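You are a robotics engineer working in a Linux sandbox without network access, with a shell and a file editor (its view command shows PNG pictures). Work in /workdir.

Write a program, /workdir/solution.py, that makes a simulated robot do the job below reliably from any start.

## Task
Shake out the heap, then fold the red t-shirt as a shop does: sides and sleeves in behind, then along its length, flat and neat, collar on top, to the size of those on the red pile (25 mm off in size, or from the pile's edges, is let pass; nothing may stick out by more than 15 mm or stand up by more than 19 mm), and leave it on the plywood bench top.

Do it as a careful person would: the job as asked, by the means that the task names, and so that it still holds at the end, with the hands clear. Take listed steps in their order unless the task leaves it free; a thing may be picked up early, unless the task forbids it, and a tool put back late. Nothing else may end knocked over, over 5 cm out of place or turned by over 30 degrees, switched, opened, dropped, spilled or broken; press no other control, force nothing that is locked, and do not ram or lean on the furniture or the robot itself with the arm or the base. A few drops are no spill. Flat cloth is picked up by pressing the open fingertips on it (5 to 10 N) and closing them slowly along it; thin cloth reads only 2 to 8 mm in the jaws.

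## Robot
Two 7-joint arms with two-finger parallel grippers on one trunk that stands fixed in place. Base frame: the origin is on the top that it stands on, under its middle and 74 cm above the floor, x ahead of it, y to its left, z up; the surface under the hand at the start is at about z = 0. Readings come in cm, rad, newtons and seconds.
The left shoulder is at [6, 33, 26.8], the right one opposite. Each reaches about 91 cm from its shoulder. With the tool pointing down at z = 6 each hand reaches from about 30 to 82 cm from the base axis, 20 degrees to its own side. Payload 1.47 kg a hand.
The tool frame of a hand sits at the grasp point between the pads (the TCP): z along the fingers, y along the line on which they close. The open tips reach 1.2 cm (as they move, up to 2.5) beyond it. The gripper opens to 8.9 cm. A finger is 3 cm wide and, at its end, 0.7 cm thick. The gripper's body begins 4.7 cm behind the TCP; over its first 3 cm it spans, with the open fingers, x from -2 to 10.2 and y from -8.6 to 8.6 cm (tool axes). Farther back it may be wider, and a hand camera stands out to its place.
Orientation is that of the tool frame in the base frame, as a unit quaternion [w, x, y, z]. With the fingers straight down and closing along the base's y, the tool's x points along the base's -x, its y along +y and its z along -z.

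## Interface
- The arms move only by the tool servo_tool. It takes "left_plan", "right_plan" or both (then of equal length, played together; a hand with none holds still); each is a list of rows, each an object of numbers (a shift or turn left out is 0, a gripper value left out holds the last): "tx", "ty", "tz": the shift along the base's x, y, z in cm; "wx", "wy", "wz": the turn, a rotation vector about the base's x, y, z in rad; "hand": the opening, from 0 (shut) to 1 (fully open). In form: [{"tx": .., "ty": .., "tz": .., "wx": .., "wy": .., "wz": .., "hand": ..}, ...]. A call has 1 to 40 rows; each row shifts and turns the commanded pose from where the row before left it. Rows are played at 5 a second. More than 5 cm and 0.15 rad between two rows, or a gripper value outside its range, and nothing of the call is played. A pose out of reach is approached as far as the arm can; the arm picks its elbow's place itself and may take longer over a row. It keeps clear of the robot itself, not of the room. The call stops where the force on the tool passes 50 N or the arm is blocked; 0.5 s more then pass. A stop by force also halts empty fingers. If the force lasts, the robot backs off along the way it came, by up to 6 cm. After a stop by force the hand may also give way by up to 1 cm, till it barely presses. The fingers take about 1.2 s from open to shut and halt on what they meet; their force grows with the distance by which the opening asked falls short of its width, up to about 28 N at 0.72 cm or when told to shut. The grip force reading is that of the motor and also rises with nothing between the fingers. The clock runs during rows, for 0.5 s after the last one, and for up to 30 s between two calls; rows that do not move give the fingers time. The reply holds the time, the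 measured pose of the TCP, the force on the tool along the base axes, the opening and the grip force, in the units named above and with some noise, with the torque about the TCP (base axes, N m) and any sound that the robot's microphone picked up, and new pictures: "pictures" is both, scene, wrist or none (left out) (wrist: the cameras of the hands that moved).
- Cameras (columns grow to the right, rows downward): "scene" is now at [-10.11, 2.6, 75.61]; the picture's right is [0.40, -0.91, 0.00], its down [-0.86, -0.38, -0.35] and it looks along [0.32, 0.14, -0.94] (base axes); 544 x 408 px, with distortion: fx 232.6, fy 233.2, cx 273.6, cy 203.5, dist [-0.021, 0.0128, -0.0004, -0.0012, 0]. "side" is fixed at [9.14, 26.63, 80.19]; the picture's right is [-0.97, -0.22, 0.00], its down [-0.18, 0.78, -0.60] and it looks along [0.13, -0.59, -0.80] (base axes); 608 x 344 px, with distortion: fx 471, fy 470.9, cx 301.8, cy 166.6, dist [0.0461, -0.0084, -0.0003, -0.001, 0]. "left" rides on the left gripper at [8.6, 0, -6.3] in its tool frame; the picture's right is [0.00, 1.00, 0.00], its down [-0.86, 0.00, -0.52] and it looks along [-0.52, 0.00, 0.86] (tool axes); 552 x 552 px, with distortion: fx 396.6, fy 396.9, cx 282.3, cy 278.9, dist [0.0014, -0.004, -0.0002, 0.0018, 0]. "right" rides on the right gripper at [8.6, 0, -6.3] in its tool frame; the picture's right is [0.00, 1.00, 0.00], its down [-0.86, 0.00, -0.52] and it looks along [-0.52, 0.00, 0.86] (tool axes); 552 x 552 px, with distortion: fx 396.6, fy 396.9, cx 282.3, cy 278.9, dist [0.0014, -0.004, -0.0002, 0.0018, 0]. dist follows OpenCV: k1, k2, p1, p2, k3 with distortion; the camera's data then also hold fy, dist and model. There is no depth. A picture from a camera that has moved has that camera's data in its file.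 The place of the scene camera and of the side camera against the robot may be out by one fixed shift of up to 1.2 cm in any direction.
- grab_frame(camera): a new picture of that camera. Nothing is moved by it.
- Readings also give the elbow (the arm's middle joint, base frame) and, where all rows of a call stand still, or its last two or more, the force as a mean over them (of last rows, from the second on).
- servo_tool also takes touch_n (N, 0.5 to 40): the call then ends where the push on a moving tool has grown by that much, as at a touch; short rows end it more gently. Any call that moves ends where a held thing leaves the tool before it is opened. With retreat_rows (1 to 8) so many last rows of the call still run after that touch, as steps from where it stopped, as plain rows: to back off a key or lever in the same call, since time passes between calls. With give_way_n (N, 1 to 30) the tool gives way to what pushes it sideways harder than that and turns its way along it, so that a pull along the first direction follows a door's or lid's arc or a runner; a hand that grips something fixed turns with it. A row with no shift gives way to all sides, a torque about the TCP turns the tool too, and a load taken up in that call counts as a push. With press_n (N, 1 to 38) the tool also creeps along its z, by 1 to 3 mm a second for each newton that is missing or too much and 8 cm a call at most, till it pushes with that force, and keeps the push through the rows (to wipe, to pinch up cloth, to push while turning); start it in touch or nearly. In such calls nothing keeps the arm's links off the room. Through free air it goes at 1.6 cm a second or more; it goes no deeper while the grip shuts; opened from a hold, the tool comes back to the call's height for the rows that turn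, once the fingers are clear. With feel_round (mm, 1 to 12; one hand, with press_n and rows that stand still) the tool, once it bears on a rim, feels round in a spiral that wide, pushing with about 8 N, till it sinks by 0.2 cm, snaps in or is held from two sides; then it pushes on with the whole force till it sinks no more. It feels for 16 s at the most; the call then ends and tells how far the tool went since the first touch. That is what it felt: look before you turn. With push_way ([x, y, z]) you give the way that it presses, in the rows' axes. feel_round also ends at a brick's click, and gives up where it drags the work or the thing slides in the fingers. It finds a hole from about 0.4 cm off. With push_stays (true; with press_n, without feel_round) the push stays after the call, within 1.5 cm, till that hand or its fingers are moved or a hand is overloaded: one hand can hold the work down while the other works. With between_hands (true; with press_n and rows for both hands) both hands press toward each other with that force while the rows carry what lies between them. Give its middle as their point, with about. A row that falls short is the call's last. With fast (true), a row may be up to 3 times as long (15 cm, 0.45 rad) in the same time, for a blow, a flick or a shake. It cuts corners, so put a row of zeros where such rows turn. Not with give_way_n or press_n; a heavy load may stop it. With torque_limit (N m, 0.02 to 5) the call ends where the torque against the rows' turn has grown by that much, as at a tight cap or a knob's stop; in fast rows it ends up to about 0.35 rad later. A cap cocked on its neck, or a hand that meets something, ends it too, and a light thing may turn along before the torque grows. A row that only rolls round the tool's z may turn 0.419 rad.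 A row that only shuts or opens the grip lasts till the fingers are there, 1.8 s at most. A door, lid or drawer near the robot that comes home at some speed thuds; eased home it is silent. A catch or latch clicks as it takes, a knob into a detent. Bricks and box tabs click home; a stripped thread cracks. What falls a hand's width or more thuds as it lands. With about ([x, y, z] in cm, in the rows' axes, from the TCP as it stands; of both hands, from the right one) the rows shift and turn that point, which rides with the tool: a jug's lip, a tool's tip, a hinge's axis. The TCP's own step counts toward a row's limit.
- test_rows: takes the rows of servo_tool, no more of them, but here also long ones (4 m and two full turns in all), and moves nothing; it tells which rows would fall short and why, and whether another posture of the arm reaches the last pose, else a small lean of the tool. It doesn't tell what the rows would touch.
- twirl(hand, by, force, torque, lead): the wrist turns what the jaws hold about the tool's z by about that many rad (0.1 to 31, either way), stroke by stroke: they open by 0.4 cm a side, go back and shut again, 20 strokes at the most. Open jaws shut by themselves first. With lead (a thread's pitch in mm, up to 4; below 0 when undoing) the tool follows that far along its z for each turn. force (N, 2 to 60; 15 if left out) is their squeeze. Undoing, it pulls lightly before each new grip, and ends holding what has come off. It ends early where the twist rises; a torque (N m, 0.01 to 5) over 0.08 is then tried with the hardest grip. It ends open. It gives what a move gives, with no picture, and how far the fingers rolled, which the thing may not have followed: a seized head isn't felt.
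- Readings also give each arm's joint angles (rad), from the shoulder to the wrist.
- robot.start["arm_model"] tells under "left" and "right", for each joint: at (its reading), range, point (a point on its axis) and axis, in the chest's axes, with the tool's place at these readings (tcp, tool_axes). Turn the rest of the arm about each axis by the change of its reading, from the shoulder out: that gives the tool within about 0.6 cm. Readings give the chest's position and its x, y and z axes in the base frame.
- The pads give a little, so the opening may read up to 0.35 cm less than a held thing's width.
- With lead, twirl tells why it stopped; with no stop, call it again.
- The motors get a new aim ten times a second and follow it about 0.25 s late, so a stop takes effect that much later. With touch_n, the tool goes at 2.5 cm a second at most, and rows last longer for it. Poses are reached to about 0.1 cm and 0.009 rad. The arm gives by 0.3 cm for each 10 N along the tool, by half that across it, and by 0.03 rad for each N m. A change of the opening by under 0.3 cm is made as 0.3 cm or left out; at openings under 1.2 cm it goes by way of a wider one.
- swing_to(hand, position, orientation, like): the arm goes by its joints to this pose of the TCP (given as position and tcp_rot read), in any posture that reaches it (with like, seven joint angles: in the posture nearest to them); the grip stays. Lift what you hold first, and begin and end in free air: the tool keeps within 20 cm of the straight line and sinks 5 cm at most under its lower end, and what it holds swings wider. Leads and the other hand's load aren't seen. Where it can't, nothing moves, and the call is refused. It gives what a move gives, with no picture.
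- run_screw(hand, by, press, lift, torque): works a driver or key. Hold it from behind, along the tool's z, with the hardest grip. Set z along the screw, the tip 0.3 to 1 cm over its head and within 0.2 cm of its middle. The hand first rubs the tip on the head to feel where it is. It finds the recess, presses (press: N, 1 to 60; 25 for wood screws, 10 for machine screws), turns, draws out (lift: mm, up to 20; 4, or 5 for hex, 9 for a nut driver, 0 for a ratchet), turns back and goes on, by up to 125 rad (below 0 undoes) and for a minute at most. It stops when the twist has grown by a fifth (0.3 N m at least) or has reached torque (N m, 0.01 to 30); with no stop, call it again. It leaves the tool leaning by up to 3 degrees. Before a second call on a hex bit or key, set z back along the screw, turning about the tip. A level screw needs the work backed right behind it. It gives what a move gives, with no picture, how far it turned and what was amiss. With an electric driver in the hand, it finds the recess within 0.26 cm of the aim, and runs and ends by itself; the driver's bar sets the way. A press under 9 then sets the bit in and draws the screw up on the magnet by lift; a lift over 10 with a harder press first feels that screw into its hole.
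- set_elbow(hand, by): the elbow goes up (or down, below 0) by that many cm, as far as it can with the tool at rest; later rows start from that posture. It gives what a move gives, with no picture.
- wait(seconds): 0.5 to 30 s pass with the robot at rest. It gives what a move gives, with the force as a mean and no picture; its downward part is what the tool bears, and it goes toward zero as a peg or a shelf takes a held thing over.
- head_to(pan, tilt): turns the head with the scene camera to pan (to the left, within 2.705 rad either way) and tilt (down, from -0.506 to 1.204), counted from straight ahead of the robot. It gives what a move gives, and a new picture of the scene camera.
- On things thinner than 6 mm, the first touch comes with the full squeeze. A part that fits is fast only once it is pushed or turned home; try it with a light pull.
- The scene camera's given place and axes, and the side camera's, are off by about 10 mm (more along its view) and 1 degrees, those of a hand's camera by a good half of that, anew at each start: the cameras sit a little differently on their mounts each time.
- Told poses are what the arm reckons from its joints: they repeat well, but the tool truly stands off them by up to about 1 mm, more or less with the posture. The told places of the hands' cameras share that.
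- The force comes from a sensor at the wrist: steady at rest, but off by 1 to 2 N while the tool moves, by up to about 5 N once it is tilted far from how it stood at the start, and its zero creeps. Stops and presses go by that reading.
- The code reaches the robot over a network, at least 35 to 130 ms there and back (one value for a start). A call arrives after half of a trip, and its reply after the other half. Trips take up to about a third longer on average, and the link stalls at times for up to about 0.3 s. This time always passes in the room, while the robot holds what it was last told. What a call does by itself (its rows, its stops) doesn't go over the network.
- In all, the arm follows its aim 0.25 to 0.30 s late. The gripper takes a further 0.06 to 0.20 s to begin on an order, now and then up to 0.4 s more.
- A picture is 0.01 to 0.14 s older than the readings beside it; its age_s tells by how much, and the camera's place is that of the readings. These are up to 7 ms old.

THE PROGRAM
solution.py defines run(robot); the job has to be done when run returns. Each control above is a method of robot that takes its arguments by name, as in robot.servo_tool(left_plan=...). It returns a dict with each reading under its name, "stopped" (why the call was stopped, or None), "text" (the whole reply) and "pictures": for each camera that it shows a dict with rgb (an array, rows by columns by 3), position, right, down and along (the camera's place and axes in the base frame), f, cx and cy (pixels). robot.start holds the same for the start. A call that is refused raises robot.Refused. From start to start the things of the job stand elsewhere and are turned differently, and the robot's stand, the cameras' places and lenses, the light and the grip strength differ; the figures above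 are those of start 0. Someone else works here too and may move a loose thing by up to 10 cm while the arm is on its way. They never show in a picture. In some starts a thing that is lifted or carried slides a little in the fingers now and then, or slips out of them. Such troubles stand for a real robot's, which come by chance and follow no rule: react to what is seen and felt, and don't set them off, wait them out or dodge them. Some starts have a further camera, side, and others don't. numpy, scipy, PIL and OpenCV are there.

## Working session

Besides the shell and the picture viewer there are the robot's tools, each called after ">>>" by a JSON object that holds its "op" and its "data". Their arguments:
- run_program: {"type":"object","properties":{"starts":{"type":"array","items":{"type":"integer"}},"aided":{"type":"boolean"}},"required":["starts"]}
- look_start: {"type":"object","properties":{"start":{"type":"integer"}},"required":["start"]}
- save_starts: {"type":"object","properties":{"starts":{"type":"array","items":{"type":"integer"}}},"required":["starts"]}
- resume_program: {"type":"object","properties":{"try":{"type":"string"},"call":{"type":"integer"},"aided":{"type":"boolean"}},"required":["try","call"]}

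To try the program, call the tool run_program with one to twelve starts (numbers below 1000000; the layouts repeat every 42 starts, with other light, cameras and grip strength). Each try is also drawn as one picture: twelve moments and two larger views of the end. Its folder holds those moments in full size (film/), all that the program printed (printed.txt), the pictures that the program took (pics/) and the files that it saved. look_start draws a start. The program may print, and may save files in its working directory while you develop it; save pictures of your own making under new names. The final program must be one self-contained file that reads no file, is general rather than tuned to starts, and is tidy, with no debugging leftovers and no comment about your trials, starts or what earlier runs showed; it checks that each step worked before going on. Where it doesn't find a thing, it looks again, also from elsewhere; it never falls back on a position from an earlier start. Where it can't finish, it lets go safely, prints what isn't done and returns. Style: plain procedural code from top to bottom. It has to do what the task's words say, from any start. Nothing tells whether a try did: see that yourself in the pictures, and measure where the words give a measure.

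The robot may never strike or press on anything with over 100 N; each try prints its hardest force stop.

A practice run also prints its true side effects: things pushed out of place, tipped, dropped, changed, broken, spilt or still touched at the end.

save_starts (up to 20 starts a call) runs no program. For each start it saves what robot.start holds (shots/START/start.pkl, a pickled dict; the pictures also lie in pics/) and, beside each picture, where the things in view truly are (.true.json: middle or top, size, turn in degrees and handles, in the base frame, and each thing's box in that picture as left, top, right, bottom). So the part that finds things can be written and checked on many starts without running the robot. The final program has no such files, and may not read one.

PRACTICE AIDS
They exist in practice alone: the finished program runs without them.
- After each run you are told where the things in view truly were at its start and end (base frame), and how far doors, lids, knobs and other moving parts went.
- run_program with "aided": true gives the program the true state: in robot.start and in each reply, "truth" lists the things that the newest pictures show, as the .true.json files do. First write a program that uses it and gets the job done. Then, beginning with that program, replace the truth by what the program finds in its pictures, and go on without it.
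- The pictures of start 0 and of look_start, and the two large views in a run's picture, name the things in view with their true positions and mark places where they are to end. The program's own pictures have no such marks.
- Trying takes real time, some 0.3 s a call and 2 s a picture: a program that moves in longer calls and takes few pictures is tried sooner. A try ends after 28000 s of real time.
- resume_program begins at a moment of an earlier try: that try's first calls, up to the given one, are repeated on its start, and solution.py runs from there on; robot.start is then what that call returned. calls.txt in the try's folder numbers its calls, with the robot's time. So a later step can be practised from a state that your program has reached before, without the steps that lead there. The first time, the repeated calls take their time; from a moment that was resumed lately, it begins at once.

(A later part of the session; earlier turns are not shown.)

```bash
cd /workdir; cat dev/p/3_survey.py dev/p/4_shirt.py
```

```text
# ---------------------------------------------------------------- the bench and the things on it

def look_round(robot, height):
    """Pictures of the whole bench from the hands' cameras."""
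    pictures = []
    for eye, target in (((50, 24), (34, 8)), ((48, 32), (24, 55)), ((50, 33), (52, 72)), ((52, 26), (68, 16))):
        leg = {hand: view_pose(hand, (eye[0], eye[1] * SIDE[hand], height), (target[0], target[1] * SIDE[hand], 0)) for hand in HANDS}
        pictures += move(robot, dict(leg, open=dict.fromkeys(HANDS, 0.0), rows=6), pictures="wrist").values()
    return pictures


def open_ahead(pictures, far):
    """Whether two pictures agree on a floor beyond the bench's far edge; if not, a wall is taken to stand there."""
    floor = grid(np.arange(far + 25, far + 90), np.arange(-40, 40), -74.0)
    layers = [sample(picture, brightness(picture), floor) for picture in pictures]
    layers = [cv2.GaussianBlur(layer, (7, 7), 1.5) for layer in layers]
    layers = [layer - cv2.blur(layer, (11, 1)) for layer in layers]
    both = np.isfinite(layers[0] + layers[1])
    log('  floor', both.sum(), np.corrcoef(layers[0][both], layers[1][both])[0, 1].round(2), layers[0][both].std().round(4))  # DEV
    return both.sum() > 500 and np.corrcoef(layers[0][both], layers[1][both])[0, 1] > 0.5


def find_things(pictures):
    """Note the bench's edges, and return roughly where the heap, the pile and the basket (or None) are."""
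    ROOM["wood"] = {picture["name"]: np.percentile(warmth(picture)[:320][red(picture)[:320] == 0], 65) for picture in pictures[:2]}
    points = grid(np.arange(-10, 90, 0.5), np.arange(-110, 110, 0.5), 0.0)
    x, y = points[..., 0], points[..., 1]
    greys, reds = merged(pictures, grey, points), merged(pictures, red, points)
    top = blobs(cleaned((greys < 0.3) | (np.isnan(greys) & (x < 25) & (abs(y) < 48)), 7), 4000)
    if not top:
        raise Mishap("the bench was not seen")
    far = np.percentile(np.where(top[0], x, 0).max(0)[abs(y[0]) < 40], 60)
    spans = [np.percentile(y[top[0] & (abs(x - strip) < 4)], [0.5, 99.5]) for strip in (4.0, far - 6)]
    ends = np.array([max(spans[0][0], spans[1][0]), min(spans[0][1], spans[1][1])])
    ROOM.update(far=far, ends=ends, open_ahead=open_ahead(pictures[-2:], far))
    ROOM["low"][1], ROOM["high"][1] = ends
    ROOM["low"][0], ROOM["high"][0] = (-20.0, far + 40) if ROOM["open_ahead"] else (-32.0, far - 0.5)
    on_bench = (x < far - 1.5) & (y > ends[0] + 1) & (y < ends[1] - 1)
    cloths = [points[blob] for blob in blobs(cleaned((reds > 0.5) & on_bench, 7), 800)[:2]]
    if len(cloths) < 2:
        raise Mishap("the heap and the pile were not both seen")
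    heap, pile = sorted(cloths, key=len)
    baskets = blobs(cleaned((greys > 0.6) & on_bench & (x > 10), 21), 800)
    DEV['maps'] = greys, reds  # DEV
    return heap, pile, points[baskets[0]] if baskets else None


def top_of(pictures, quality, near, heights):
    """The rectangle of a thing's top, at the one of the heights where the pictures agree best on its outline."""
    xs, ys = near[0] + np.arange(-30, 30, 0.3), near[1] + np.arange(-26, 26, 0.3)
    masks = []
    for picture in pictures:
        rows, columns = np.indices(picture["rgb"].shape[:2])[:, ::4, ::4]
        ray = rays(picture, np.stack([columns, rows], -1))
        foot = picture["position"] - ray * picture["position"][2] / np.minimum(ray[:, 2:], -0.01)
        inside = (foot[:, 0] < ROOM["far"] - 1) & (abs(foot[:, 1] - ROOM["ends"].mean()) < np.ptp(ROOM["ends"]) / 2 - 1)
        inside = cv2.resize(inside.reshape(rows.shape).astype(np.uint8), picture["rgb"].shape[1::-1], interpolation=cv2.INTER_NEAREST)
        masks.append(np.where(inside | (quality is red), quality(picture), np.nan))
    layers = [np.array([sample(picture, mask, grid(xs, ys, z)) for picture, mask in zip(pictures, masks)]) for z in heights]
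    best = int(np.argmin([np.nanmean(abs(layer[0] - layer[-1])) for layer in layers]))
    parts = blobs(cleaned((layers[best] > 0.5).any(0) & ~(layers[best] < 0.5).any(0), 11), 3000)
    if not parts:
        raise Mishap("a thing on the bench was not seen from close by")
    points = grid(xs, ys, heights[best])
    part = min(parts, key=lambda part: np.linalg.norm(points[part].mean(0)[:2] - near[:2]))
    return dict(rectangle(points[part]), top=heights[best])


def look_closely(robot, near, level=0.0):
    """Two pictures of a place on the bench from above."""
    hand = "left" if near[1] > 0 else "right"
    outward = unit((near - shoulder_of(hand)) * [1, 1, 0])
    eye = at_height(near + outward * max(6.0, 44.0 - np.linalg.norm((near - shoulder_of(hand))[:2])), 55.0)
    p, R = view_pose(hand, eye, at_height(near, level + 5.0))
    aside = 6.0 * np.cross(UP, outward)
    first = move(robot, {hand: (p + aside, R), OTHER[hand]: rest_pose(OTHER[hand]), "open": {hand: 0.0}}, pictures="wrist")
    return [first[hand], move(robot, {hand: (p - aside, R), "rows": 4}, pictures="wrist")[hand]]


def survey(robot):
    """Find the bench, the heap, the pile and the basket, and measure the last two."""
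    heap, pile, basket = find_things(look_round(robot, 56.0 + 4 * ROOM["rounds"]))
    log('  bench', ROOM['far'], ROOM['ends'], ROOM['open_ahead'], 'heap', heap.mean(0), len(heap), 'pile', pile.mean(0), len(pile), 'basket', None if basket is None else basket.mean(0))  # DEV
    pile_side = int(pile[:, 1].mean() > heap[:, 1].mean())
    beyond = ROOM["ends"][1 - pile_side] + np.array([4.0, 60.0]) * (1 - 2 * pile_side)
    set_box("beyond", np.c_[[-20.0, 90.0], beyond], 6.0)
    set_box("further", np.c_[[-20.0, 90.0], beyond + 10 * (1 - 2 * pile_side)], 45.0)
    ROOM["high" if pile_side == 0 else "low"][1] = beyond[1]
    set_box("heap", heap, 15.0, 1.0)
    ROOM["heap"] = flat(heap.mean(0))
    ROOM["pile"] = top_of(look_closely(robot, pile.mean(0)), red, pile.mean(0), np.arange(1.0, 10.0, 0.4))
    set_box("pile", ROOM["pile"]["corners"], ROOM["pile"]["top"] + 3.0, 1.0)
    ROOM["basket"] = None if basket is None else top_of(look_closely(robot, basket.mean(0)), grey, basket.mean(0), np.arange(4.0, 14.0, 0.4))
    log('  pile', {k: np.round(v, 1).tolist() for k, v in ROOM['pile'].items() if k != 'corners'}, '\n  basket', {k: np.round(v, 2).tolist() for k, v in ROOM['basket'].items() if k != 'corners'}, '\n ', [(t['centre'], t['yaw']) for t in (truth('folded'), truth('washing')) if t])  # DEV


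def plan_work():
    """Choose which way the shirt is to lie, where it is spread, and where it ends, clear of the basket's place."""
    basket, (low, high) = ROOM["basket"], ROOM["boxes"]["pile"]
    pile_side = np.sign(low[1] + high[1] - ROOM["ends"].sum())
    free = np.array([ROOM["ends"][0] + 2, low[1] - 3] if pile_side > 0 else [high[1] + 3, ROOM["ends"][1] - 2])
    last = free.copy()
    if basket:
        last[int(pile_side < 0)] = pile_side * ((pile_side * basket["corners"][:, 1]).max() + 2)
    way = 1 if last.mean() < 0 else -1
    size = ROOM["pile"]["length"] + 1.5, ROOM["pile"]["width"] + 0.2
    middle = np.clip(-11.0 * way, free[0] + LENGTH / 2, free[1] - LENGTH / 2)
    within_reach = 9.0 + np.sqrt(81.0 ** 2 - min(63.0 + way * middle, 62.0) ** 2)
    ROOM.update(free=free, way=way, size=size, collar_hand=HANDS[way < 0], hem_hand=HANDS[way > 0], middle=middle,
                side_fold=ROOM["far"] + 1.5 if ROOM["open_ahead"] else min(ROOM["far"] - 5.5, 65.5, within_reach),
                last_fold=way * min(max(-4.0, (way * last).min() + size[0]), (way * last).max()))
    log('  work', {k: ROOM[k] for k in ('free', 'way', 'size', 'middle', 'side_fold', 'last_fold')}, last)  # DEV


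# ---------------------------------------------------------------- making room

def find_basket(robot, near):
    """Where the basket stands now, close to near, the middle of its foot."""
    basket, pictures = ROOM["basket"], look_closely(robot, near, near[2])
    size = np.round(np.array([basket["width"], basket["length"]]) / 0.3).astype(int)
    finds = []
    for turn in np.radians(np.arange(-24, 25, 2)):
        R = turn_about(UP, turn) @ np.array([basket["axis"], np.cross(UP, basket["axis"]), UP]).T
        points = near + grid(np.arange(-30, 30, 0.3), np.arange(-27, 27, 0.3), basket["top"]) @ R.T
        layer = np.nan_to_num(merged(pictures, grey, points) - 0.6)
        sums = [cv2.boxFilter(layer, -1, (size + more).tolist(), normalize=False, borderType=cv2.BORDER_CONSTANT) for more in (-10, 0, 10)]
        score = (2 * sums[1] - sums[0] - sums[2]) / (10 * size.sum())
        finds.append((score.max(), points.reshape(-1, 3)[score.argmax()] - basket["top"] * UP, R[:, 0]))
    score, foot, axis = max(finds, key=lambda find: find[0])
    log('  basket at', round(score, 2), foot, np.degrees(np.arctan2(axis[1], axis[0])).round(), (truth('washing') or {}).get('centre'))  # DEV
    if score < 0.35:
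        raise Mishap("the basket was not seen")
    return foot, axis


def basket_way(foot, goal):
    """Where the basket's foot goes on a way round the front of the bench, a little above what lies beneath."""
    half = np.ptp(ROOM["basket"]["corners"], axis=0) / 2
    front = max(ROOM["far"] - half[0] - 4.0, foot[0], goal[0])
    corners = np.array([foot[:2], [front, foot[1]], [front, goal[1]], goal[:2]])
    along = np.r_[0, np.cumsum(np.linalg.norm(np.diff(corners, axis=0), axis=1))]
    steps = np.linspace(0, along[-1], int(along[-1] / 6.0) + 2)
    way = np.c_[np.interp(steps, along, corners[:, 0]), np.interp(steps, along, corners[:, 1]), np.full(len(steps), 2.5)]
    for name in ("pile", "heap"):
        low, high = ROOM["boxes"][name]
        above = ((way[:, :2] + half > low[:2]) & (way[:, :2] - half < high[:2])).all(1)
        for step in steps[above]:
            way[:, 2] = np.maximum(way[:, 2], high[2] + 2.0 - 0.7 * over(abs(steps - step) - 7.0))
    return way


def carry_basket(robot, foot, axis, goal):
    """Take the basket by its rim and set the middle of its foot on goal. Gives where the foot came to rest."""
    basket = ROOM["basket"]
    way = np.r_[[foot], basket_way(foot, goal), [goal + 2.5 * UP]]
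    choices = []
    for hand, side, turn in np.ndindex(2, 2, 2):
        hand, rim, jaws = HANDS[hand], (1 - 2 * side) * np.cross(UP, axis), (1 - 2 * turn) * np.cross(UP, axis)
        R = np.array([np.cross(UP, jaws), jaws, -UP]).T
        places = way + rim * (basket["width"] / 2 - 0.6) + (basket["top"] - 1.8) * UP
        cost, _, joints = strain(hand, places, np.broadcast_to(R, (len(way), 3, 3)))
        choices.append((cost.max() + 0.2 * abs(joints[:, 6]).max(), hand, places, R))
    cost, hand, places, R = min(choices, key=lambda choice: choice[0])
    log('  basket choices', [round(float(c[0]), 1) for c in choices], 'heights', way[:, 2])  # DEV
    aside = easy_pose(OTHER[hand], (40.0, -38.0 * SIDE[hand], 62.0))
    move(robot, {hand: (places[0] + 18 * UP, R), OTHER[hand]: aside, "open": {hand: 5.0}})
    move(robot, {hand: (places[0] + 6 * UP, R), "step": 4.0})
    move(robot, {hand: (places[0], R), "step": 0.5}, touch_n=8.0)
    if NOW["stopped"] or not (move(robot, {"open": {hand: 0.0}}) or holds(hand)):
        raise Mishap("the basket's rim was missed")
    move(robot, *[{hand: (p, R), "step": 8.0} for p in places[1:-1]], {hand: (places[-1], R), "step": 3.0})
    move(robot, {hand: shifted(hand, -5.0 * UP), "step": 0.5}, touch_n=7.0)
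    foot = foot + pose(hand)[0] - places[0]
    log('  set down at', foot)  # DEV
    move(robot, {"open": {hand: 5.0}, "rows": 3}, {hand: shifted(hand, 16 * UP), "step": 6.0})
    return foot


def move_basket(robot, near, goal):
    """Bring the basket from about near to goal. Gives where it was taken up, and where it stands."""
    origin = None
    for _ in range(5):
        try:
            near, axis = find_basket(robot, near)
            if np.linalg.norm((near - goal)[:2]) < 3.0:
                return near if origin is None else origin, near
            if origin is None or np.linalg.norm((near - origin)[:2]) < 12.0:
                origin = near
            near = carry_basket(robot, near, axis, goal)
        except Mishap as mishap:
            print("Trying again:", mishap)
            log('MISHAP', mishap)  # DEV
            hand = min(HANDS, key=lambda hand: tips(hand)[2])
            if holds(hand):
                move(robot, {hand: shifted(hand, -12.0 * UP), "step": 0.5}, touch_n=7.0)
            if tips(hand)[2] < 25 and np.linalg.norm((tips(hand) - near)[:2]) > 22:
                near = at_height(tips(hand), 0.0)
            move(robot, *release())
    raise Mishap("the basket could not be moved")


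# ---------------------------------------------------------------- reading the lying shirt
# Places on the bench are complex numbers here, x + iy; so are places on the shirt: up from the hem + i * across.

CUT = np.array([0, 24.2j, 40 + 24.3j, 38.2 + 28.8j, 50 + 37j, 62 + 21.4j, 67.2 + 10j, 68.7 + 8.2j, 67.1 + 5.5j, 66.4])   # half the outline
FRONT_NECK = np.array([[58.7 - 1j, 58.9 + 2j, 60.25 + 4.7j, 63.2 + 7.6j], [60.9 - 1j, 61.1 + 1.7j, 62.1 + 3.8j, 64.2 + 5.7j]])
SLEEVE_SEAM = np.array([[60.5 + 21j, 56 + 20.5j, 50 + 20.8j, 44.5 + 22.3j]])


def flat(p):
    return np.asarray(p)[..., 0] + 1j * np.asarray(p)[..., 1]


def solid(z, height=0.0):
    return np.stack(np.broadcast_arrays(np.real(z), np.imag(z), height), -1).astype(float)


def traced(corners):
    """Points 1 cm apart round a clockwise outline, and the outward direction at each."""
    corners = np.r_[corners, corners[0]]
    along = np.r_[0, np.cumsum(abs(np.diff(corners)))]
    points = np.interp(np.arange(0.5, along[-1]), along, corners)
    ahead = np.roll(points, -1) - np.roll(points, 1)
    return points, 1j * ahead / (abs(ahead) + 1e-9)


OUTLINE, OUTWARD = traced(np.r_[CUT, CUT[-2:0:-1].conj()])
TELLING = np.where(OUTLINE.real > 60, 1.0, np.where(abs(OUTLINE.imag) > 24.2, 0.7, 0.4))   # how much a part tells of the shirt's place


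def shirt_in(pictures):
    """The places on the bench that the shirt covers, and its rim as far as that is in view; None if it is not seen."""
    points = grid(np.arange(5.0, ROOM["far"] + 8, 0.25), np.arange(*ROOM["ends"], 0.25), 0.4)
    low, high = ROOM["boxes"]["pile"]
    reds = np.where(((points > low - 1.0) & (points < high + 1.0)).all(-1), np.nan, merged(pictures, red, points))
    parts = blobs(cleaned(reds > 0.45, 3), 1000)
    if not parts:
        return None
    mask, places = parts[0].astype(np.uint8), flat(points)
    columns, rows = max(cv2.findContours(mask, cv2.RETR_EXTERNAL, cv2.CHAIN_APPROX_NONE)[0], key=len)[::-1, 0].T
    rim, outward = traced(cv2.blur(np.c_[places[rows, columns].real, places[rows, columns].imag], (1, 3)) @ [1, 1j])
    cells = (rim - places[0, 0]) / 0.25
    cells = np.round(cells.real).astype(int), np.round(cells.imag).astype(int)
    seen = cv2.dilate(np.isnan(reds).astype(np.uint8), np.ones((7, 7), np.uint8))[cells] == 0
    disc = cv2.getStructuringElement(cv2.MORPH_ELLIPSE, (41, 41)).astype(np.float32)
    fill = cv2.filter2D(mask.astype(np.float32), -1, disc / disc.sum(), borderType=cv2.BORDER_CONSTANT)[cells]
    if seen.sum() < 20:
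        return None
    return {"places": places[parts[0]], "rim": rim[seen], "outward": outward[seen], "fill": fill[seen], "seen": seen.mean(), "pictures": pictures}


def settle(shirt, weights, origin, turn):
    """Shift and turn the weighted parts of the outline onto the rim. Gives the new origin and turn, and how well each point fits."""
    points, outward = OUTLINE[weights > 0], OUTWARD[weights > 0]
    fits = np.zeros(len(OUTLINE))
    for reach in (3.0, 3.0, 2.0, 2.0, 1.5, 1.5):
        placed = origin + turn * points
        gaps = abs(placed[:, None] - shirt["rim"]) + 6 * over(abs(turn * outward[:, None] - shirt["outward"]) - 0.45)
        nearest = gaps.argmin(1)
        fits[weights > 0] = 1 / (1 + (gaps.min(1) / reach) ** 4)
        normal, pivot, trust = shirt["outward"][nearest].conj(), placed.mean(), (weights * fits)[weights > 0]
        effects = np.c_[normal.real, -normal.imag, (0.05j * (placed - pivot) * normal).real]
        step = np.linalg.solve(effects.T * trust @ effects + 0.3 * np.eye(3), effects.T * trust @ ((shirt["rim"][nearest] - placed) * normal).real)
        origin, turn = pivot + step[0] + 1j * step[1] + (origin - pivot) * np.exp(0.05j * step[2]), turn * np.exp(0.05j * step[2])
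    return origin, turn, fits


def placings(shirt):
    """The likeliest ways in which the whole outline may lie along parts of the rim, as origin and turn."""
    pivot = 50.0
    needed = shirt["outward"][:, None] / OUTWARD
    rim, point = np.indices(needed.shape).reshape(2, -1)
    steps = np.round(np.degrees(np.angle(needed.ravel())) / 4).astype(int)
    corner, votes = shirt["rim"].mean() - 60 - 60j, np.zeros(90 * 120 * 120)
    for slant in range(-4, 5):
        step = (steps + slant) % 90
        place = shirt["rim"][rim] - np.exp(1j * np.radians(4 * np.arange(90)))[step] * (OUTLINE[point] - pivot) - corner
        cell = (step * 120 + np.clip(place.real, 0, 119).astype(int)) * 120 + np.clip(place.imag, 0, 119).astype(int)
        votes += np.bincount(cell, TELLING[point], len(votes))
    votes = np.array([cv2.GaussianBlur(layer, (0, 0), 1.0)[3:-3, 3:-3] for layer in votes.reshape(90, 120, 120).astype(np.float32)])
    found = []
    for _ in range(6):
        step, row, column = np.unravel_index(votes.argmax(), votes.shape)
        turn = np.exp(1j * np.radians(4 * step))
        found.append((corner + row + 3.5 + 1j * (column + 3.5) - pivot * turn, turn))
        votes[np.arange(step - 4, step + 5) % 90, max(row - 9, 0):row + 10, max(column - 9, 0):column + 10] = 0
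    return found


def seam_depth(shirt, origin, turn, side, seams):
    """How much darker the cloth is along seams of one side than close beside them, in percent."""
    lines = np.array([np.interp(np.linspace(0, 3, 25), range(4), seam.real + 1j * side * seam.imag) for seam in seams])
    beside = 0.5j * np.exp(1j * np.angle(np.gradient(lines, axis=1))).ravel()
    shifts = flat(grid(np.arange(-0.9, 1.0, 0.15), np.arange(-0.9, 1.0, 0.15), 0)).reshape(-1, 1)
    depths = [0.0]
    for picture in shirt["pictures"]:
        left, on, right = (sample(picture, log_colours(picture)[..., 0], solid(origin + turn * (lines.ravel() + shifts + k * beside), 0.4)) for k in (-1, 0, 1))
        dips = np.nan_to_num(100 * (np.minimum(left, right) - on), nan=-1.0)
        depths.append(np.median(dips, axis=1).max())
    return max(depths)


def read_cut(shirt):
    """How the shirt lies, if one of its shoulders lies open: that side, and origin and turn of the shoulder and of the hem corner."""
    finds = []
    for start in placings(shirt):
        origin, turn, whole = settle(shirt, TELLING, *start)
        for side in (1, -1):
            across = side * OUTLINE.imag
            *upper, fits = settle(shirt, TELLING * (across > -7) * (OUTLINE.real > 30), origin, turn)
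            if fits[(across > 0) & (OUTLINE.real > 60)].mean() > 0.75:
                seam = seam_depth(shirt, *upper, side, SLEEVE_SEAM)
                finds.append((whole @ TELLING + 3 * min(seam, 6.0) - 2 * (1j * side * turn).real, side, upper, seam))
    log('  cuts', [(round(f[0]), round(float(f[3]), 1)) for f in sorted(finds, key=lambda f: -f[0])[:4]])  # DEV
    if not finds or max(find[0] for find in finds) < 68:
        return None
    _, side, upper, _ = max(finds, key=lambda find: find[0])
    corner = (side * OUTLINE.imag > 9) & (OUTLINE.real < 20)
    *lower, fits = settle(shirt, 1.0 * corner, *settle(shirt, 1.0 * corner, *upper)[:2])
    hem_open = fits[corner].mean() > 0.85 and abs(np.angle(lower[1] / upper[1])) < 0.25
    log('  cut', side, np.round(upper[0], 1), np.degrees(np.angle(upper[1])).round(1), 'hem', fits[corner].mean().round(2), np.round((lower[0] + lower[1] * 24j * side - upper[0]) / upper[1], 1), np.degrees(np.angle(lower[1] / upper[1])).round(1), 'neck', round(float(seam_depth(shirt, *upper, side, FRONT_NECK)), 1), 'true front', true_front_up())  # DEV
    return {"side": side, "upper": upper, "lower": lower if hem_open else None, "front_up": seam_depth(shirt, *upper, side, FRONT_NECK) > 1.2}


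def on_shirt(cut, part, up, across):
    """The place on the bench of a point on the open side of the shirt."""
    origin, turn = cut[part]
    return origin + turn * (up + 1j * cut["side"] * across)


def corner_of(shirt, way):
    """The corner of the lying shirt that is farthest along way, the sharper the better, and the direction from it inward."""
    tip = shirt["rim"][((shirt["rim"] / way).real * abs(way) - 14 * shirt["fill"]).argmax()]
    inward = shirt["places"][abs(shirt["places"] - tip) < 6.0].mean() - tip
    return tip, inward / abs(inward)


def far_edge(shirt, cut):
    """The folded edge across from the open side: its place by the hem, its direction toward the collar, and how crooked it is."""
    origin, turn = cut["upper"]
    rim, outward = (shirt["rim"] - origin) / turn, shirt["outward"] / turn
    edge = rim[(cut["side"] * rim.imag < -7) & (cut["side"] * outward.imag < -0.5) & (rim.real > 3) & (rim.real < 62)]
    if len(edge) < 35:
        return None
    slope, offset = np.polyfit(edge.real, edge.imag, 1)
    crooked = abs(edge.imag - offset - slope * edge.real).max()
    log('  far edge', len(edge), round(offset, 1), round(offset + 65 * slope, 1), 'crooked', round(crooked, 1))  # DEV
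    return {"origin": origin + 1j * offset * turn, "along": turn * np.exp(1j * slope), "crooked": crooked, "off_middle": abs(offset + 65 * slope)}
```

```bash
cd /workdir; cat dev/p/5_cloth.py dev/x_full.py; cat dev/mk.sh dev/mm.sh; cat dev/devhead.py
```

```text
# ---------------------------------------------------------------- handling cloth

TIPS = np.array([0.0, 0.0, 2.4])   # where the fingers end, in the tool frame
AHEAD, LEFT = np.eye(3)[:2]


def tips(hand):
    p, R = pose(hand)
    return p + R @ TIPS


def holding(fingers=-UP, weight=0.3, jaws=None):
    """A rating of AXES for a hand that holds cloth: fingers and jaw line about as given, the camera not beneath the fingers."""
    return weight * angle(FINGERS, fingers) + 40 * over(-CAMERA_SIDE[:, 2]) + (0 if jaws is None else 0.8 * off_line(JAW_LINE, solid(jaws)))


def lead(keys, step):
    """Legs of one row each that lead the fingertips through keys. A key holds a point by hand, and may hold a rating of AXES."""
    hands = [hand for hand in HANDS if hand in keys[0]]
    ways, dislikes = {hand: [tips(hand)] for hand in hands}, {hand: [] for hand in hands}
    for key in keys:
        count = int(max(np.linalg.norm(key[hand] - ways[hand][-1]) for hand in hands) / key.get("step", step)) + 1
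        for hand in hands:
            ways[hand] += list(np.linspace(ways[hand][-1], key[hand], count + 1)[1:])
            dislikes[hand] += [key.get("rating", holding())] * count
    return [dict(leg, step=14.0) for leg in choose_poses({hand: ways[hand][1:] for hand in hands}, dislikes, TIPS, 120.0)]


def release(away=None):
    """Legs that open both hands and draw them off the cloth. away gives, by hand, the direction to the cloth's edge."""
    aside = {hand: solid(away[hand] if away else 0j) for hand in HANDS if tips(hand)[2] < 15}
    crossed = {hand: easy_pose(hand, (tips(hand)[0] - 2.0, 5.0 * SIDE[hand], 22.0)) for hand in aside if SIDE[hand] * tips(hand)[1] < -12}
    return [dict({hand: shifted(hand, 1.7 * aside[hand]) for hand in aside}, open=dict.fromkeys(HANDS, 3.5), rows=3, step=4.0),
            dict({hand: shifted(hand, 2.0 * aside[hand] + 6 * UP - 3 * pose(hand)[1][:, 2]) for hand in aside}, step=4.0)] + [crossed] * len(crossed)


def look_down(robot, near, first=()):
    """Two pictures from above of the bench round near. The legs first are played beforehand."""
    eyes, dislikes = {}, {}
    for hand in HANDS:
        y = SIDE[hand] * np.clip(SIDE[hand] * near.imag + 16.0, 5.0, 52.0)
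        eyes[hand] = [np.array([np.clip(near.real - 3.5, 34.0, 42.0), y, 67.0])]
        gaze = np.array([near.real - 2.0, 0.8 * y + 0.2 * near.imag, 0.0]) - eyes[hand][0]
        dislikes[hand] = [6 * angle(GAZE, gaze) + 1.2 * angle(CAMERA_SIDE * [1, 1, 0], AHEAD)]
    return list(move(robot, *first, *choose_poses(eyes, dislikes, LENS), pictures="wrist").values())


def look_at(robot, hand, near, first):
    """One hand's picture from above of the bench round near. The legs first are played beforehand."""
    eye = solid(near + 8.0 + 9j * SIDE[hand], 54.0)
    dislike = 2 * angle(GAZE, solid(near + 4.0) - eye) + 0.3 * off_line(JAW_LINE, LEFT)
    other = next((leg[OTHER[hand]] for leg in first[::-1] if OTHER[hand] in leg), pose(OTHER[hand]))
    station = options_at(hand, eye, dislike, LENS, 300)
    pick = easiest_way(hand, [station], [posture(OTHER[hand], *other)[0]], 3.0)[0]
    return [move(robot, *first, {hand: (station["p"][pick], station["R"][pick])}, pictures="wrist")[hand]]


def find_shirt(robot, near, away=None):
    """Let go of the shirt and look at it, round near at first and then from elsewhere, until most of its rim is seen."""
    pictures, shirt = look_down(robot, near, release(away)), None
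    for place in (28 + 1j * ROOM["middle"], 45 + 1j * (ROOM["middle"] + 30), 45 + 1j * (ROOM["middle"] - 30), None):
        shirt = shirt_in(pictures)
        if place is None or shirt and shirt["seen"] > 0.8:
            break
        pictures += look_down(robot, shirt["places"].mean() if shirt and len(pictures) == 2 else place)
    if not shirt:
        raise Mishap("the shirt was not seen")
    return shirt


def pinch(robot, grips, opening=4.5, give=False):
    """Pick up cloth from the bench. grips gives, by hand, the place and the direction in which the jaws close.

    With give, each hand first slides that way by half the opening, so that the cloth beyond is not drawn out of place.
    """
    upright = 0.6 * angle(FINGERS, -UP) + 2000 * abs(JAW_LINE[:, 2]) + 200 * over(-0.3 - CAMERA_SIDE[:, 2])
    ways = {hand: [solid(place, 0.7)] for hand, (place, _) in grips.items()}
    dislikes = {hand: [upright + 1.5 * off_line(JAW_LINE, solid(jaws))] for hand, (_, jaws) in grips.items()}
    poses = {hand: (p + 1.5 * np.clip(4 * R[2, 0], -1, 1) * R[:, 0], R) for hand, (p, R) in choose_poses(ways, dislikes, TIPS)[0].items()}
    move(robot, dict({hand: (p + 9 * UP, R) for hand, (p, R) in poses.items()}, open=dict.fromkeys(grips, opening)),
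         dict({hand: (p + 2 * UP, R) for hand, (p, R) in poses.items()}, step=4.0), dict(poses, step=2.0))
    if any(np.linalg.norm(pose(hand)[0] - p) > 1.5 for hand, (p, _) in poses.items()):
        raise Mishap("a hand did not get down to the shirt")
    slide = {hand: shifted(hand, solid(jaws * opening / 2)) for hand, (_, jaws) in grips.items()}
    move(robot, {"rows": 2}, *[dict(slide, rows=2, step=4.0)] * give, {"open": dict.fromkeys(grips, 0.0)}, {}, press_n=7.0, push_way=[0, 0, -1], pictures=DEV.get('pics', 'none'))
    loose = [hand for hand in grips if holds(hand) and NOW[hand + "_grasp_force"] < 9]
    if loose:
        move(robot, {"open": dict.fromkeys(loose, 1.3)}, {"open": dict.fromkeys(loose, 0.0)})
    if not all(map(holds, grips)):
        raise Mishap("the fingers did not catch the shirt")


def across_corner(tip, inward):
    return tip + 2.8 * inward, 1j * inward


# ---------------------------------------------------------------- shaking out

def pick_up(robot, shirt):
    """Take a part of the heap that sticks out far and that a hand gets at easily. Gives that hand."""
    choices = []
    for turn in np.radians(np.arange(0, 360, 20)):
        tip, inward = corner_of(shirt, np.exp(1j * turn))
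        bulk = (abs(shirt["places"] - tip) < 7.0).sum() / 16 + sum(over(40 - 6 * abs(tip - missed)) for missed in ROOM["missed"])
        for hand in HANDS:
            point = solid(tip + 3.0 * inward, 3.0)
            cost = strain(hand, *easy_pose(hand, point))[0] + 0.2 * over(25 - point[0])
            choices.append((bulk + 10 * cost + 0.2 * np.linalg.norm(point - shoulder_of(hand)), hand, tip, inward))
    _, hand, tip, inward = min(choices, key=lambda choice: choice[0])
    ROOM["missed"].append(tip)
    pinch(robot, {hand: across_corner(tip, inward)}, 6.0)
    return hand


def take_lowest(robot, holder):
    """Let the shirt hang from one hand, trail its lowest end onto the bench and take that with the other hand.

    Gives about how much cloth there is between the hands.
    """
    hand, side = OTHER[holder], SIDE[holder]
    end = ROOM["far"] + 2.0 if ROOM["open_ahead"] else min(56.0, ROOM["far"] - 9.0)
    end += 1j * np.clip(25.0 * side, *ROOM["free"] + [6, -5])
    start = 27.0 + 1j * np.clip(end.imag - 42.0 * side, -20.0, 20.0)
    travel, height = end - start, 84.0 - abs(end - start)
    way = [solid(0.5 * (flat(tips(holder)) + start), max(45.0, tips(holder)[2])), solid(start, 84.0), solid(start, 82.0),
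           solid(start + 0.7 * travel, 82.0 - 0.62 * abs(travel)), solid(end, height - 3)]
    aside = solid(45.0 + 1j * (start.imag - 34.0 * side), 40.0)
    first = [{"open": {hand: 3.5}, "rows": 3 if holds(hand) else 1}] + lead([{holder: point, hand: aside} for point in way], 8.0)
    for tries_left in (2, 1, 0):
        shirt = shirt_in(look_at(robot, hand, start + 10 * travel / abs(travel), first))
        if not shirt:
            raise Mishap("the shirt's end was not seen")
        tip, inward = corner_of(shirt, -travel)
        log('  corner', np.round(tip, 1))  # DEV
        try:
            pinch(robot, {hand: across_corner(tip, inward)})
            log_grip(hand)  # DEV
            return abs(end - tip) + height - 3
        except Mishap:
            if not tries_left:
                raise
            first = [{"open": {hand: 3.5}, "rows": 3}, {hand: shifted(hand, 9 * UP), "step": 4.5}]


def level(span, place, height, **more):
    """A key with both hands level, span apart."""
    return dict({hand: solid(place + 0.5j * SIDE[hand] * span, height) for hand in HANDS}, **more)


def shake(robot, span, place, height):
    """Raise the shirt in both hands, span apart at first, draw it taut and shake it. Gives the length of the held edge."""
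    move(robot, *lead([level(span, place, height), level(span + 16, place, height, step=99.0)], 8.0)[:-1])
    apart = {hand: shifted(hand, min(14.0, 41.0 - span / 2) * SIDE[hand] * LEFT) for hand in HANDS}
    move(robot, dict(apart, step=0.5), touch_n=3.0, pictures='scene')
    length = np.linalg.norm(tips("left") - tips("right"))
    log('  length', round(length, 1))  # DEV
    jerks = [dict({hand: shifted(hand, -by * SIDE[hand] * LEFT + dz * UP) for hand in HANDS}, step=14.0) for by, dz in ((4, -10), (1, 0))]
    move(robot, *jerks * 2, {})
    if not all(map(holds, HANDS)):
        raise Mishap("the shirt slipped while it was shaken")
    return length


def lay(robot, span, y, depth, end, jaws=None, first=()):
    """Lay the shirt, which hangs by depth from both hands, away from the robot, so that the hands come down at x = end."""
    near = max(NEAREST, end - depth)
    laid = end - near + (2.5 if jaws == 1j else 0.0)
    forward = holding(0.7 * AHEAD - UP, 0.6, jaws)
    keys = [level(span, x + 1j * y, z, rating=holding(jaws=jaws)) for x, z in (*first, (near + 4, depth + 2), (near, laid))]
    for t, h in ((0.33, 0.755), (0.6, 0.53), (0.845, 0.27), (0.96, 0.08), (1.0, 0.0)):
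        keys.append(level(span, near + t * (end - near) + 1j * y, 1.7 + h * (laid - 1.7), rating=forward if t > 0.5 else holding(jaws=jaws)))
    move(robot, *lead(keys, 7.0), pictures=DEV.get('pics', 'none'))


def shake_out(robot, shirt, cut):
    """Get the shirt into the hands by its two farthest ends, shake it and lay it down. Gives where it lies."""
    if cut:
        holder = ROOM["collar_hand"]
        sleeve = on_shirt(cut, "upper", 50.0, 37.0)
        pinch(robot, {holder: across_corner(*corner_of(shirt, sleeve - on_shirt(cut, "upper", 46.0, 20.0)))})
    elif rectangle(solid(shirt["places"]))["length"] > 55 and len(ROOM["missed"]) < 2:
        holder = ROOM["hem_hand"]
        ROOM["missed"].append(corner_of(shirt, -1.0)[0])
        pinch(robot, {holder: across_corner(*corner_of(shirt, -1.0))})
    else:
        holder = OTHER[pick_up(robot, shirt)]
        take_lowest(robot, OTHER[holder])
    log_grip(holder)  # DEV
    ROOM["missed"].clear()
    span = np.clip(take_lowest(robot, holder) - 16.0, 40.0, 60.0)
    y = np.clip(0.0, *ROOM["free"] + [38, -38])
    span = shake(robot, span, 42.0 + 1j * y, 58.0)
    lay(robot, span - 1.5, y, 37.0, min(60.0, ROOM["side_fold"] - 3.0), first=[(28.0, 52.0)])
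    return 43.0 + 1j * y


# ---------------------------------------------------------------- folding

def turn_over(robot, shirt, cut):
    """Lift the shirt by the line of its open side's fold and lay it on its other face, with that side folded in on top.

    Gives the directions in which the hands are to let go.
    """
    hem, collar, way, line = ROOM["hem_hand"], ROOM["collar_hand"], ROOM["way"], ROOM["size"][1] / 2
    end, y = ROOM["side_fold"] - 2.0, ROOM["middle"] - way
    along, inward = cut["upper"][1], -1j * cut["side"] * cut["upper"][1]
    lengthwise = DEV['var']['jaws'] == 'y'
    if lengthwise:
        grips = {collar: (on_shirt(cut, "upper", 61.9, line + 1.5), -along)}
    else:
        grips = {collar: (on_shirt(cut, "upper", 63.0, line + 2.25), inward)}
    if not cut["lower"]:
        tip, toward = corner_of(shirt, -along - 0.5 * inward)
        pinch(robot, {collar: (on_shirt(cut, "upper", 63.0, line), inward), hem: across_corner(tip, toward)})
        log_grip(hem)  # DEV
        span = shake(robot, min(abs(flat(tips(hem) - tips(collar))), 60.0) - 2.0, 36.0 + 1j * y, 62.0)
        lay(robot, span - 1.5, y, 50.0, end, first=[(27.0, 59.0)])
        return None
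    if lengthwise:
        grips[hem] = on_shirt(cut, "lower", 2.5, line + 1.5), cut["lower"][1]
    else:
        grips[hem] = on_shirt(cut, "lower", 1.9, line + 2.25), inward
    pinch(robot, grips, give=True)
    span = abs(flat(tips(hem) - tips(collar))) + DEV['var']['stretch']
    lay(robot, span, y, 51.0, end, 1j if lengthwise else 1.0, first=[(29.0, 25.0), (27.0, 59.0)])
    return {hand: 1j * SIDE[hand] if lengthwise else 1.0 for hand in HANDS}


def fold_near_side(robot, shirt, cut, edge):
    """Turn the open side and its sleeve over onto the back. Gives the directions in which the hands are to let go."""
    hem, collar, opening = ROOM["hem_hand"], ROOM["collar_hand"], DEV['var']['opening']
    along, inward = edge["along"], -1j * cut["side"] * edge["along"]
    places = (shirt["places"] - edge["origin"]) / along
    ups, outs = places.real, cut["side"] * places.imag
    tip = (outs + 0.45 * ups - 100 * (ups < 30)).argmax()
    lane = abs(ups - ups[tip] + 2.2) < 0.8
    grips = {hem: (on_shirt(cut, "lower", 1.9, 23.9 - opening / 2), inward),
             collar: (shirt["places"][lane][outs[lane].argmax()] + (opening / 2 + 0.4) * inward, inward)}
    pinch(robot, grips, opening, give=True)
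    drawn = -over(edge["origin"].real + 2.0 - ROOM["far"])
    starts = {hand: flat(tips(hand)) + drawn for hand in HANDS}
    flaps = {hand: ((edge["origin"] - flat(tips(hand))) / inward).real - ROOM["size"][1] - 0.5 for hand in HANDS}
    log('  flaps', flaps, 'sleeve', round(ups[tip], 1), round(outs[tip], 1))  # DEV
    keys = []
    for t, h in ((0, 0), (0.25, 0.5), (0.7, 0.75), (1.2, 0.7), (1.65, 0.45), (1.9, 0.2), (2, 0)):
        spread = 0.25j * t * DEV['var']['stretch']
        keys.append({hand: solid(starts[hand] + t * flaps[hand] * inward + spread * SIDE[hand], 1.5 + DEV['var']['arc'] * h * flaps[hand]) for hand in HANDS})
    move(robot, *lead([dict(key, rating=holding(-UP, 0.6, inward)) for key in keys], 4.9), pictures=DEV.get('pics', 'none'))
    return dict.fromkeys(HANDS, inward)


def fold_length(robot, shirt):
    """Take the strip by its shoulders, draw it into place and turn its upper part over onto the lower.

    Gives the middle of the folded shirt and the directions in which the hands are to let go.
    """
    strip, way, opening = rectangle(solid(shirt["places"])), ROOM["way"], 5.0
    along, middle = flat(strip["axis"]) * np.sign(strip["axis"][1] * way), flat(strip["middle"])
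    places = (shirt["places"] - middle) / along
    grips = {}
    for hand, side in ((ROOM["collar_hand"], way), (ROOM["hem_hand"], -way)):
        lane = side * (strip["width"] / 2 - DEV['var']['inset'])
        top = places.real[abs(places.imag - lane) < 0.7].max()
        grips[hand] = middle + along * (top - opening / 2 - 0.3 + 1j * lane), -along
    pinch(robot, grips, opening, give=True)
    held = np.mean([flat(tips(hand)) for hand in HANDS])
    arm = ROOM["size"][0] + 0.3 - (strip["length"] / 2 - ((held - middle) / along).real)
    drag = max(1.5, way * (ROOM["last_fold"] - held.imag) + arm)
    reach = min(arm, (way * ROOM["free"]).max() - way * held.imag - drag + arm - 2.0)
    rise = np.sqrt(arm ** 2 - reach ** 2)
    peak = max(DEV['var']['peak'], rise)
    log('  strip', round(strip['length'], 1), round(strip['width'], 1), 'arm', round(arm, 1), 'drag', round(drag, 1), 'rise', round(rise, 1))  # DEV
    steps = [(min(arm - drag + 2, reach), 1 + 0.5 * rise), (reach, 1 + rise), (reach, 1 + rise), (0.8 * reach, max(rise, min(peak, 11.0))), (0.3 * reach, max(peak, 8.0)),
             (-0.3 * arm, peak), (-0.7 * arm, 0.7 * peak), (-0.93 * arm, 0.3 * peak), (-arm, 0.0)]
    keys = [{hand: solid(flat(tips(hand)) + (drag - arm + t) * along, 2.0 + h) for hand in HANDS} for t, h in steps]
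    move(robot, *lead([dict(key, rating=holding(-UP, 0.4, along)) for key in keys], 5.5), pictures=DEV.get('pics', 'none'))
    return held + (drag - arm - ROOM["size"][0] / 2) * along, dict.fromkeys(HANDS, -along)


def run(robot):
    robot = Logged(robot)
    NOW.update(robot.start)
    rng = np.random.default_rng(int(robot.start['pictures']['scene']['rgb'].sum()))
    DEV['var'] = dict(jaws=str(rng.choice(['x', 'y'])), stretch=float(rng.choice([0.5, 1.5])), opening=float(rng.choice([3.6, 4.5])), arc=float(rng.choice([0.6, 1.0])),
                      inset=float(rng.choice([2.3, 3.5])), peak=float(rng.choice([4, 9, 16])))
    DEV['split'] = dict(fold_near_side=2, fold_length=3)
    log(DEV['var'])
    ROOM.update(arms=robot.start["arm_model"], rounds=0, missed=[], low=np.array([-20., -60, -0.5]), high=np.array([66., 51, 200]), boxes={'pole': (np.array([-12., -4, 0]), np.array([6., 4, 80]))})
    for hand in sorted(HANDS, key=lambda hand: SIDE[hand] * pose(hand)[0][1]):
        swing(robot, hand, *rest_pose(hand))
    survey(robot)
    plan_work()
    basket, pile = ROOM['basket'], ROOM['pile']
    home, parked = move_basket(robot, basket['middle'], at_height(pile['middle'], pile['top'] + 1.0))
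    set_box('basket', basket['corners'] + (parked - basket['middle'])[:2], parked[2] + basket['top'])
    NOW.update(robot.head_to(pan=np.radians(0.4 * ROOM['middle']), tilt=0.8))
    del ROOM['boxes']['heap']
    DEV['pics'] = 'both'
    t0, r0 = NOW['clock'], _time.time()
    near, away, lays = ROOM['heap'], None, 0
    spread = ROOM['side_fold'] - 22.0 + 1j * ROOM['middle']
    for _ in range(40):
        try:
            shirt, by_line, away = find_shirt(robot, near, away), away is not None, None
            if _time.time() - r0 > DEV.get('cap', 3900): break
            cut = read_cut(shirt)
            if not cut or cut['upper'][1].imag * ROOM['way'] < 0.2:
                near = shake_out(robot, shirt, cut)
                continue
            near, edge = spread, far_edge(shirt, cut)
            if not (by_line and cut['lower'] and edge and not cut['front_up'] and (edge['crooked'] < 1.6 and abs(edge['off_middle'] - 14.2) < 3 or lays > 3)):
                away = turn_over(robot, shirt, cut); lays += 1
                DEV['var']['jaws'] = str(rng.choice(['x', 'y'])); log(DEV['var'])
                continue
            shirt = find_shirt(robot, spread + 4, fold_near_side(robot, shirt, cut, edge))
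            near, away = fold_length(robot, shirt)
            shirt = find_shirt(robot, near, away)
            log('  package', {k: np.round(v, 1) for k, v in rectangle(solid(shirt['places'])).items() if k != 'corners'})
            look_closely(robot, solid(near))
            del ROOM['boxes']['basket']
            set_box('heap', solid(shirt['places']), 4.0, 1.0)
            move_basket(robot, parked, home)
            break
        except Mishap as mishap:
            log('MISHAP', mishap)
            away = None
            high = [hand for hand in HANDS if holds(hand) and tips(hand)[2] > 25]
            if high:
                try: move(robot, *lead([{hand: solid(45 + 1j * (ROOM['middle'] + 16 * SIDE[hand]), 14 if hand in high else 40) for hand in HANDS}], 8.0))
                except Mishap as mishap: log('MISHAP', mishap)
                near = 40 + 1j * ROOM['middle']
#!/bin/bash
# dev/mk.sh tail.py  -> solution.py with the dev logging
cd /workdir; cat dev/p/0_head.py dev/devhead.py dev/p/[1-8]_*.py "$@" > solution.py
#!/bin/bash
cd /workdir; for s in "$@"; do echo "== $s"; timeout 200 python3 dev/mock.py $s /workdir/dev/patch_full.py 2>&1 | tail -3; grep -E '!!|WARN|MISHAP' /tmp/mock/log.txt | sed "s/'//g" | cut -c1-170| head -${N:-14}; grep '^#' /tmp/mock/log.txt | tail -1; done
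import time as _time, sys as _sys, pickle as _pickle
np.set_printoptions(suppress=True, precision=1, linewidth=200)
DEV = {'n': 0, 'last': {}, 'truth': {}}
def log(*a):
    with open('log.txt', 'a') as f:
        print(*a, file=f)
def truth(name='red t-shirt'):
    for k, v in DEV['truth'].items():
        if k.startswith(name): return v
def _note(r, tag, args=None):
    t = _time.time()
    log(f"#{DEV['n']} [{t-DEV.setdefault('t0',t):5.0f} cpu {_time.process_time():.1f}] {r.get('clock')} {tag} {r.get('stopped') or ''} {'WARN ' + str(DEV['warn']) if DEV.get('warn') else ''} {'SOUND '+str([l for l in r['text'].splitlines() if 'sound' in l or 'heard' in l]) if ('sound' in r['text'] or 'heard' in r['text']) else ''}")
    with open('calls.pkl', 'ab') as f:
        _pickle.dump(dict({k: v for k, v in r.items() if k != 'pictures'}, n=DEV['n'], tag=tag, args=args, pictures={c: {k: v for k, v in p.items() if k != 'rgb'} for c, p in (r.get('pictures') or {}).items()},
                          ROOM=dict(ROOM) if r.get('pictures') else None), f)
    DEV['n'] += 1; DEV['warn'] = {}
    for h in HANDS:
        if h + '_position' not in r: continue
        v = np.r_[r[h + '_joint angles'], r[h + '_grip_width']]
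        if h not in DEV['last'] or np.abs(v - DEV['last'][h]).max() > 0.01:
            log(f"    {h[0]} {r[h+'_position']} F {r.get(h+'_mean force', r[h+'_wrist_force'])} w {r[h+'_grip_width']}/{r[h+'_grasp_force']} q {[round(v,1) for v in r[h+'_joint angles']]} el {[round(v) for v in r[h+'_elbow']]} off {np.linalg.norm(posture(h, np.array(r[h+'_position']), Rotation.from_quat(np.roll(r[h+'_tcp_rot'], -1)).as_matrix())[0][2] - r[h+'_elbow']):.0f} tilt {angle(Rotation.from_quat(np.roll(r[h+'_tcp_rot'], -1)).as_matrix()[:,2], -UP):.0f}")
        DEV['last'][h] = v
    if r.get('pictures'):
        for th in r.get('truth', []):
            DEV['truth'][th['name']] = th
            if th['name'] == 'red t-shirt': log('    T', th['own_corners'], 'neck', th['neck'], 'open', th['lies_open'], 'top', th['top_z'], {k: v for k, v in th.items() if k not in ('name', 'own_corners', 'neck', 'lies_open', 'top_z', 'box', 'corners', 'centre')} or '')
            if th['name'].startswith('washing') and th['centre'] != DEV.get('basket'):
                DEV['basket'] = th['centre']; log('    B', th['centre'], th['yaw'], 'tilt', th['tilt'])
class Logged:
    def __init__(s, robot):
        s._r = robot; s.start = robot.start; s.Refused = robot.Refused
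        _note(robot.start, 'start')
    def __getattr__(s, name):
        f = getattr(s._r, name)
        def call(**k):
            fr = _sys._getframe(1); names = []
            while fr and fr.f_code.co_name != 'run' and len(names) < 4:
                names.append(fr.f_code.co_name); fr = fr.f_back
            n = len(k.get('left_plan') or k.get('right_plan') or [])
            try: r = f(**k)
            except s.Refused as e:
                log('REFUSED', name, names, e); raise
            _note(r, f"{name if name != 'servo_tool' else str(n)+'rows'} {'<'.join(x for x in names if x != 'move')}", k)
            return r
        return call
def log_plan(hand, depth, short, balls, clash, way):
    v = {'walls': (depth.max(), 0.5), 'short': (short.max(), 2.5), 'clash': (clash, 2)}
    for name, (low, high) in ROOM['boxes'].items():
        d = over(BALL_RADII - np.linalg.norm(over(low - balls) + over(balls - high), axis=-1))[..., 3:].max(0)
        v[f'{name}/{d.argmax()+3}'] = d.max(), 1.0
    W = DEV.setdefault('warn', {})
    for k, (x, lim) in v.items():
        if x > lim: W[hand[0] + ' ' + k] = max(round(float(x), 1), W.get(hand[0] + ' ' + k, 0))
    if way[1]: W[hand[0] + ' long'] = 1
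def log_grip(hand):
    if not truth(): return
    d = np.linalg.norm(np.array(truth()['own_corners']) - tips(hand), axis=1)
    log('  grip', hand, ['H0', 'H1', 'S1', 'S0'][d.argmin()], round(d.min(), 1))
def true_front_up():
    if not truth(): return None
    c = np.array(truth()['own_corners'])
    return np.cross(c[1] - c[0], np.array(truth()['neck']) - c[:2].mean(0))[2] > 0
```

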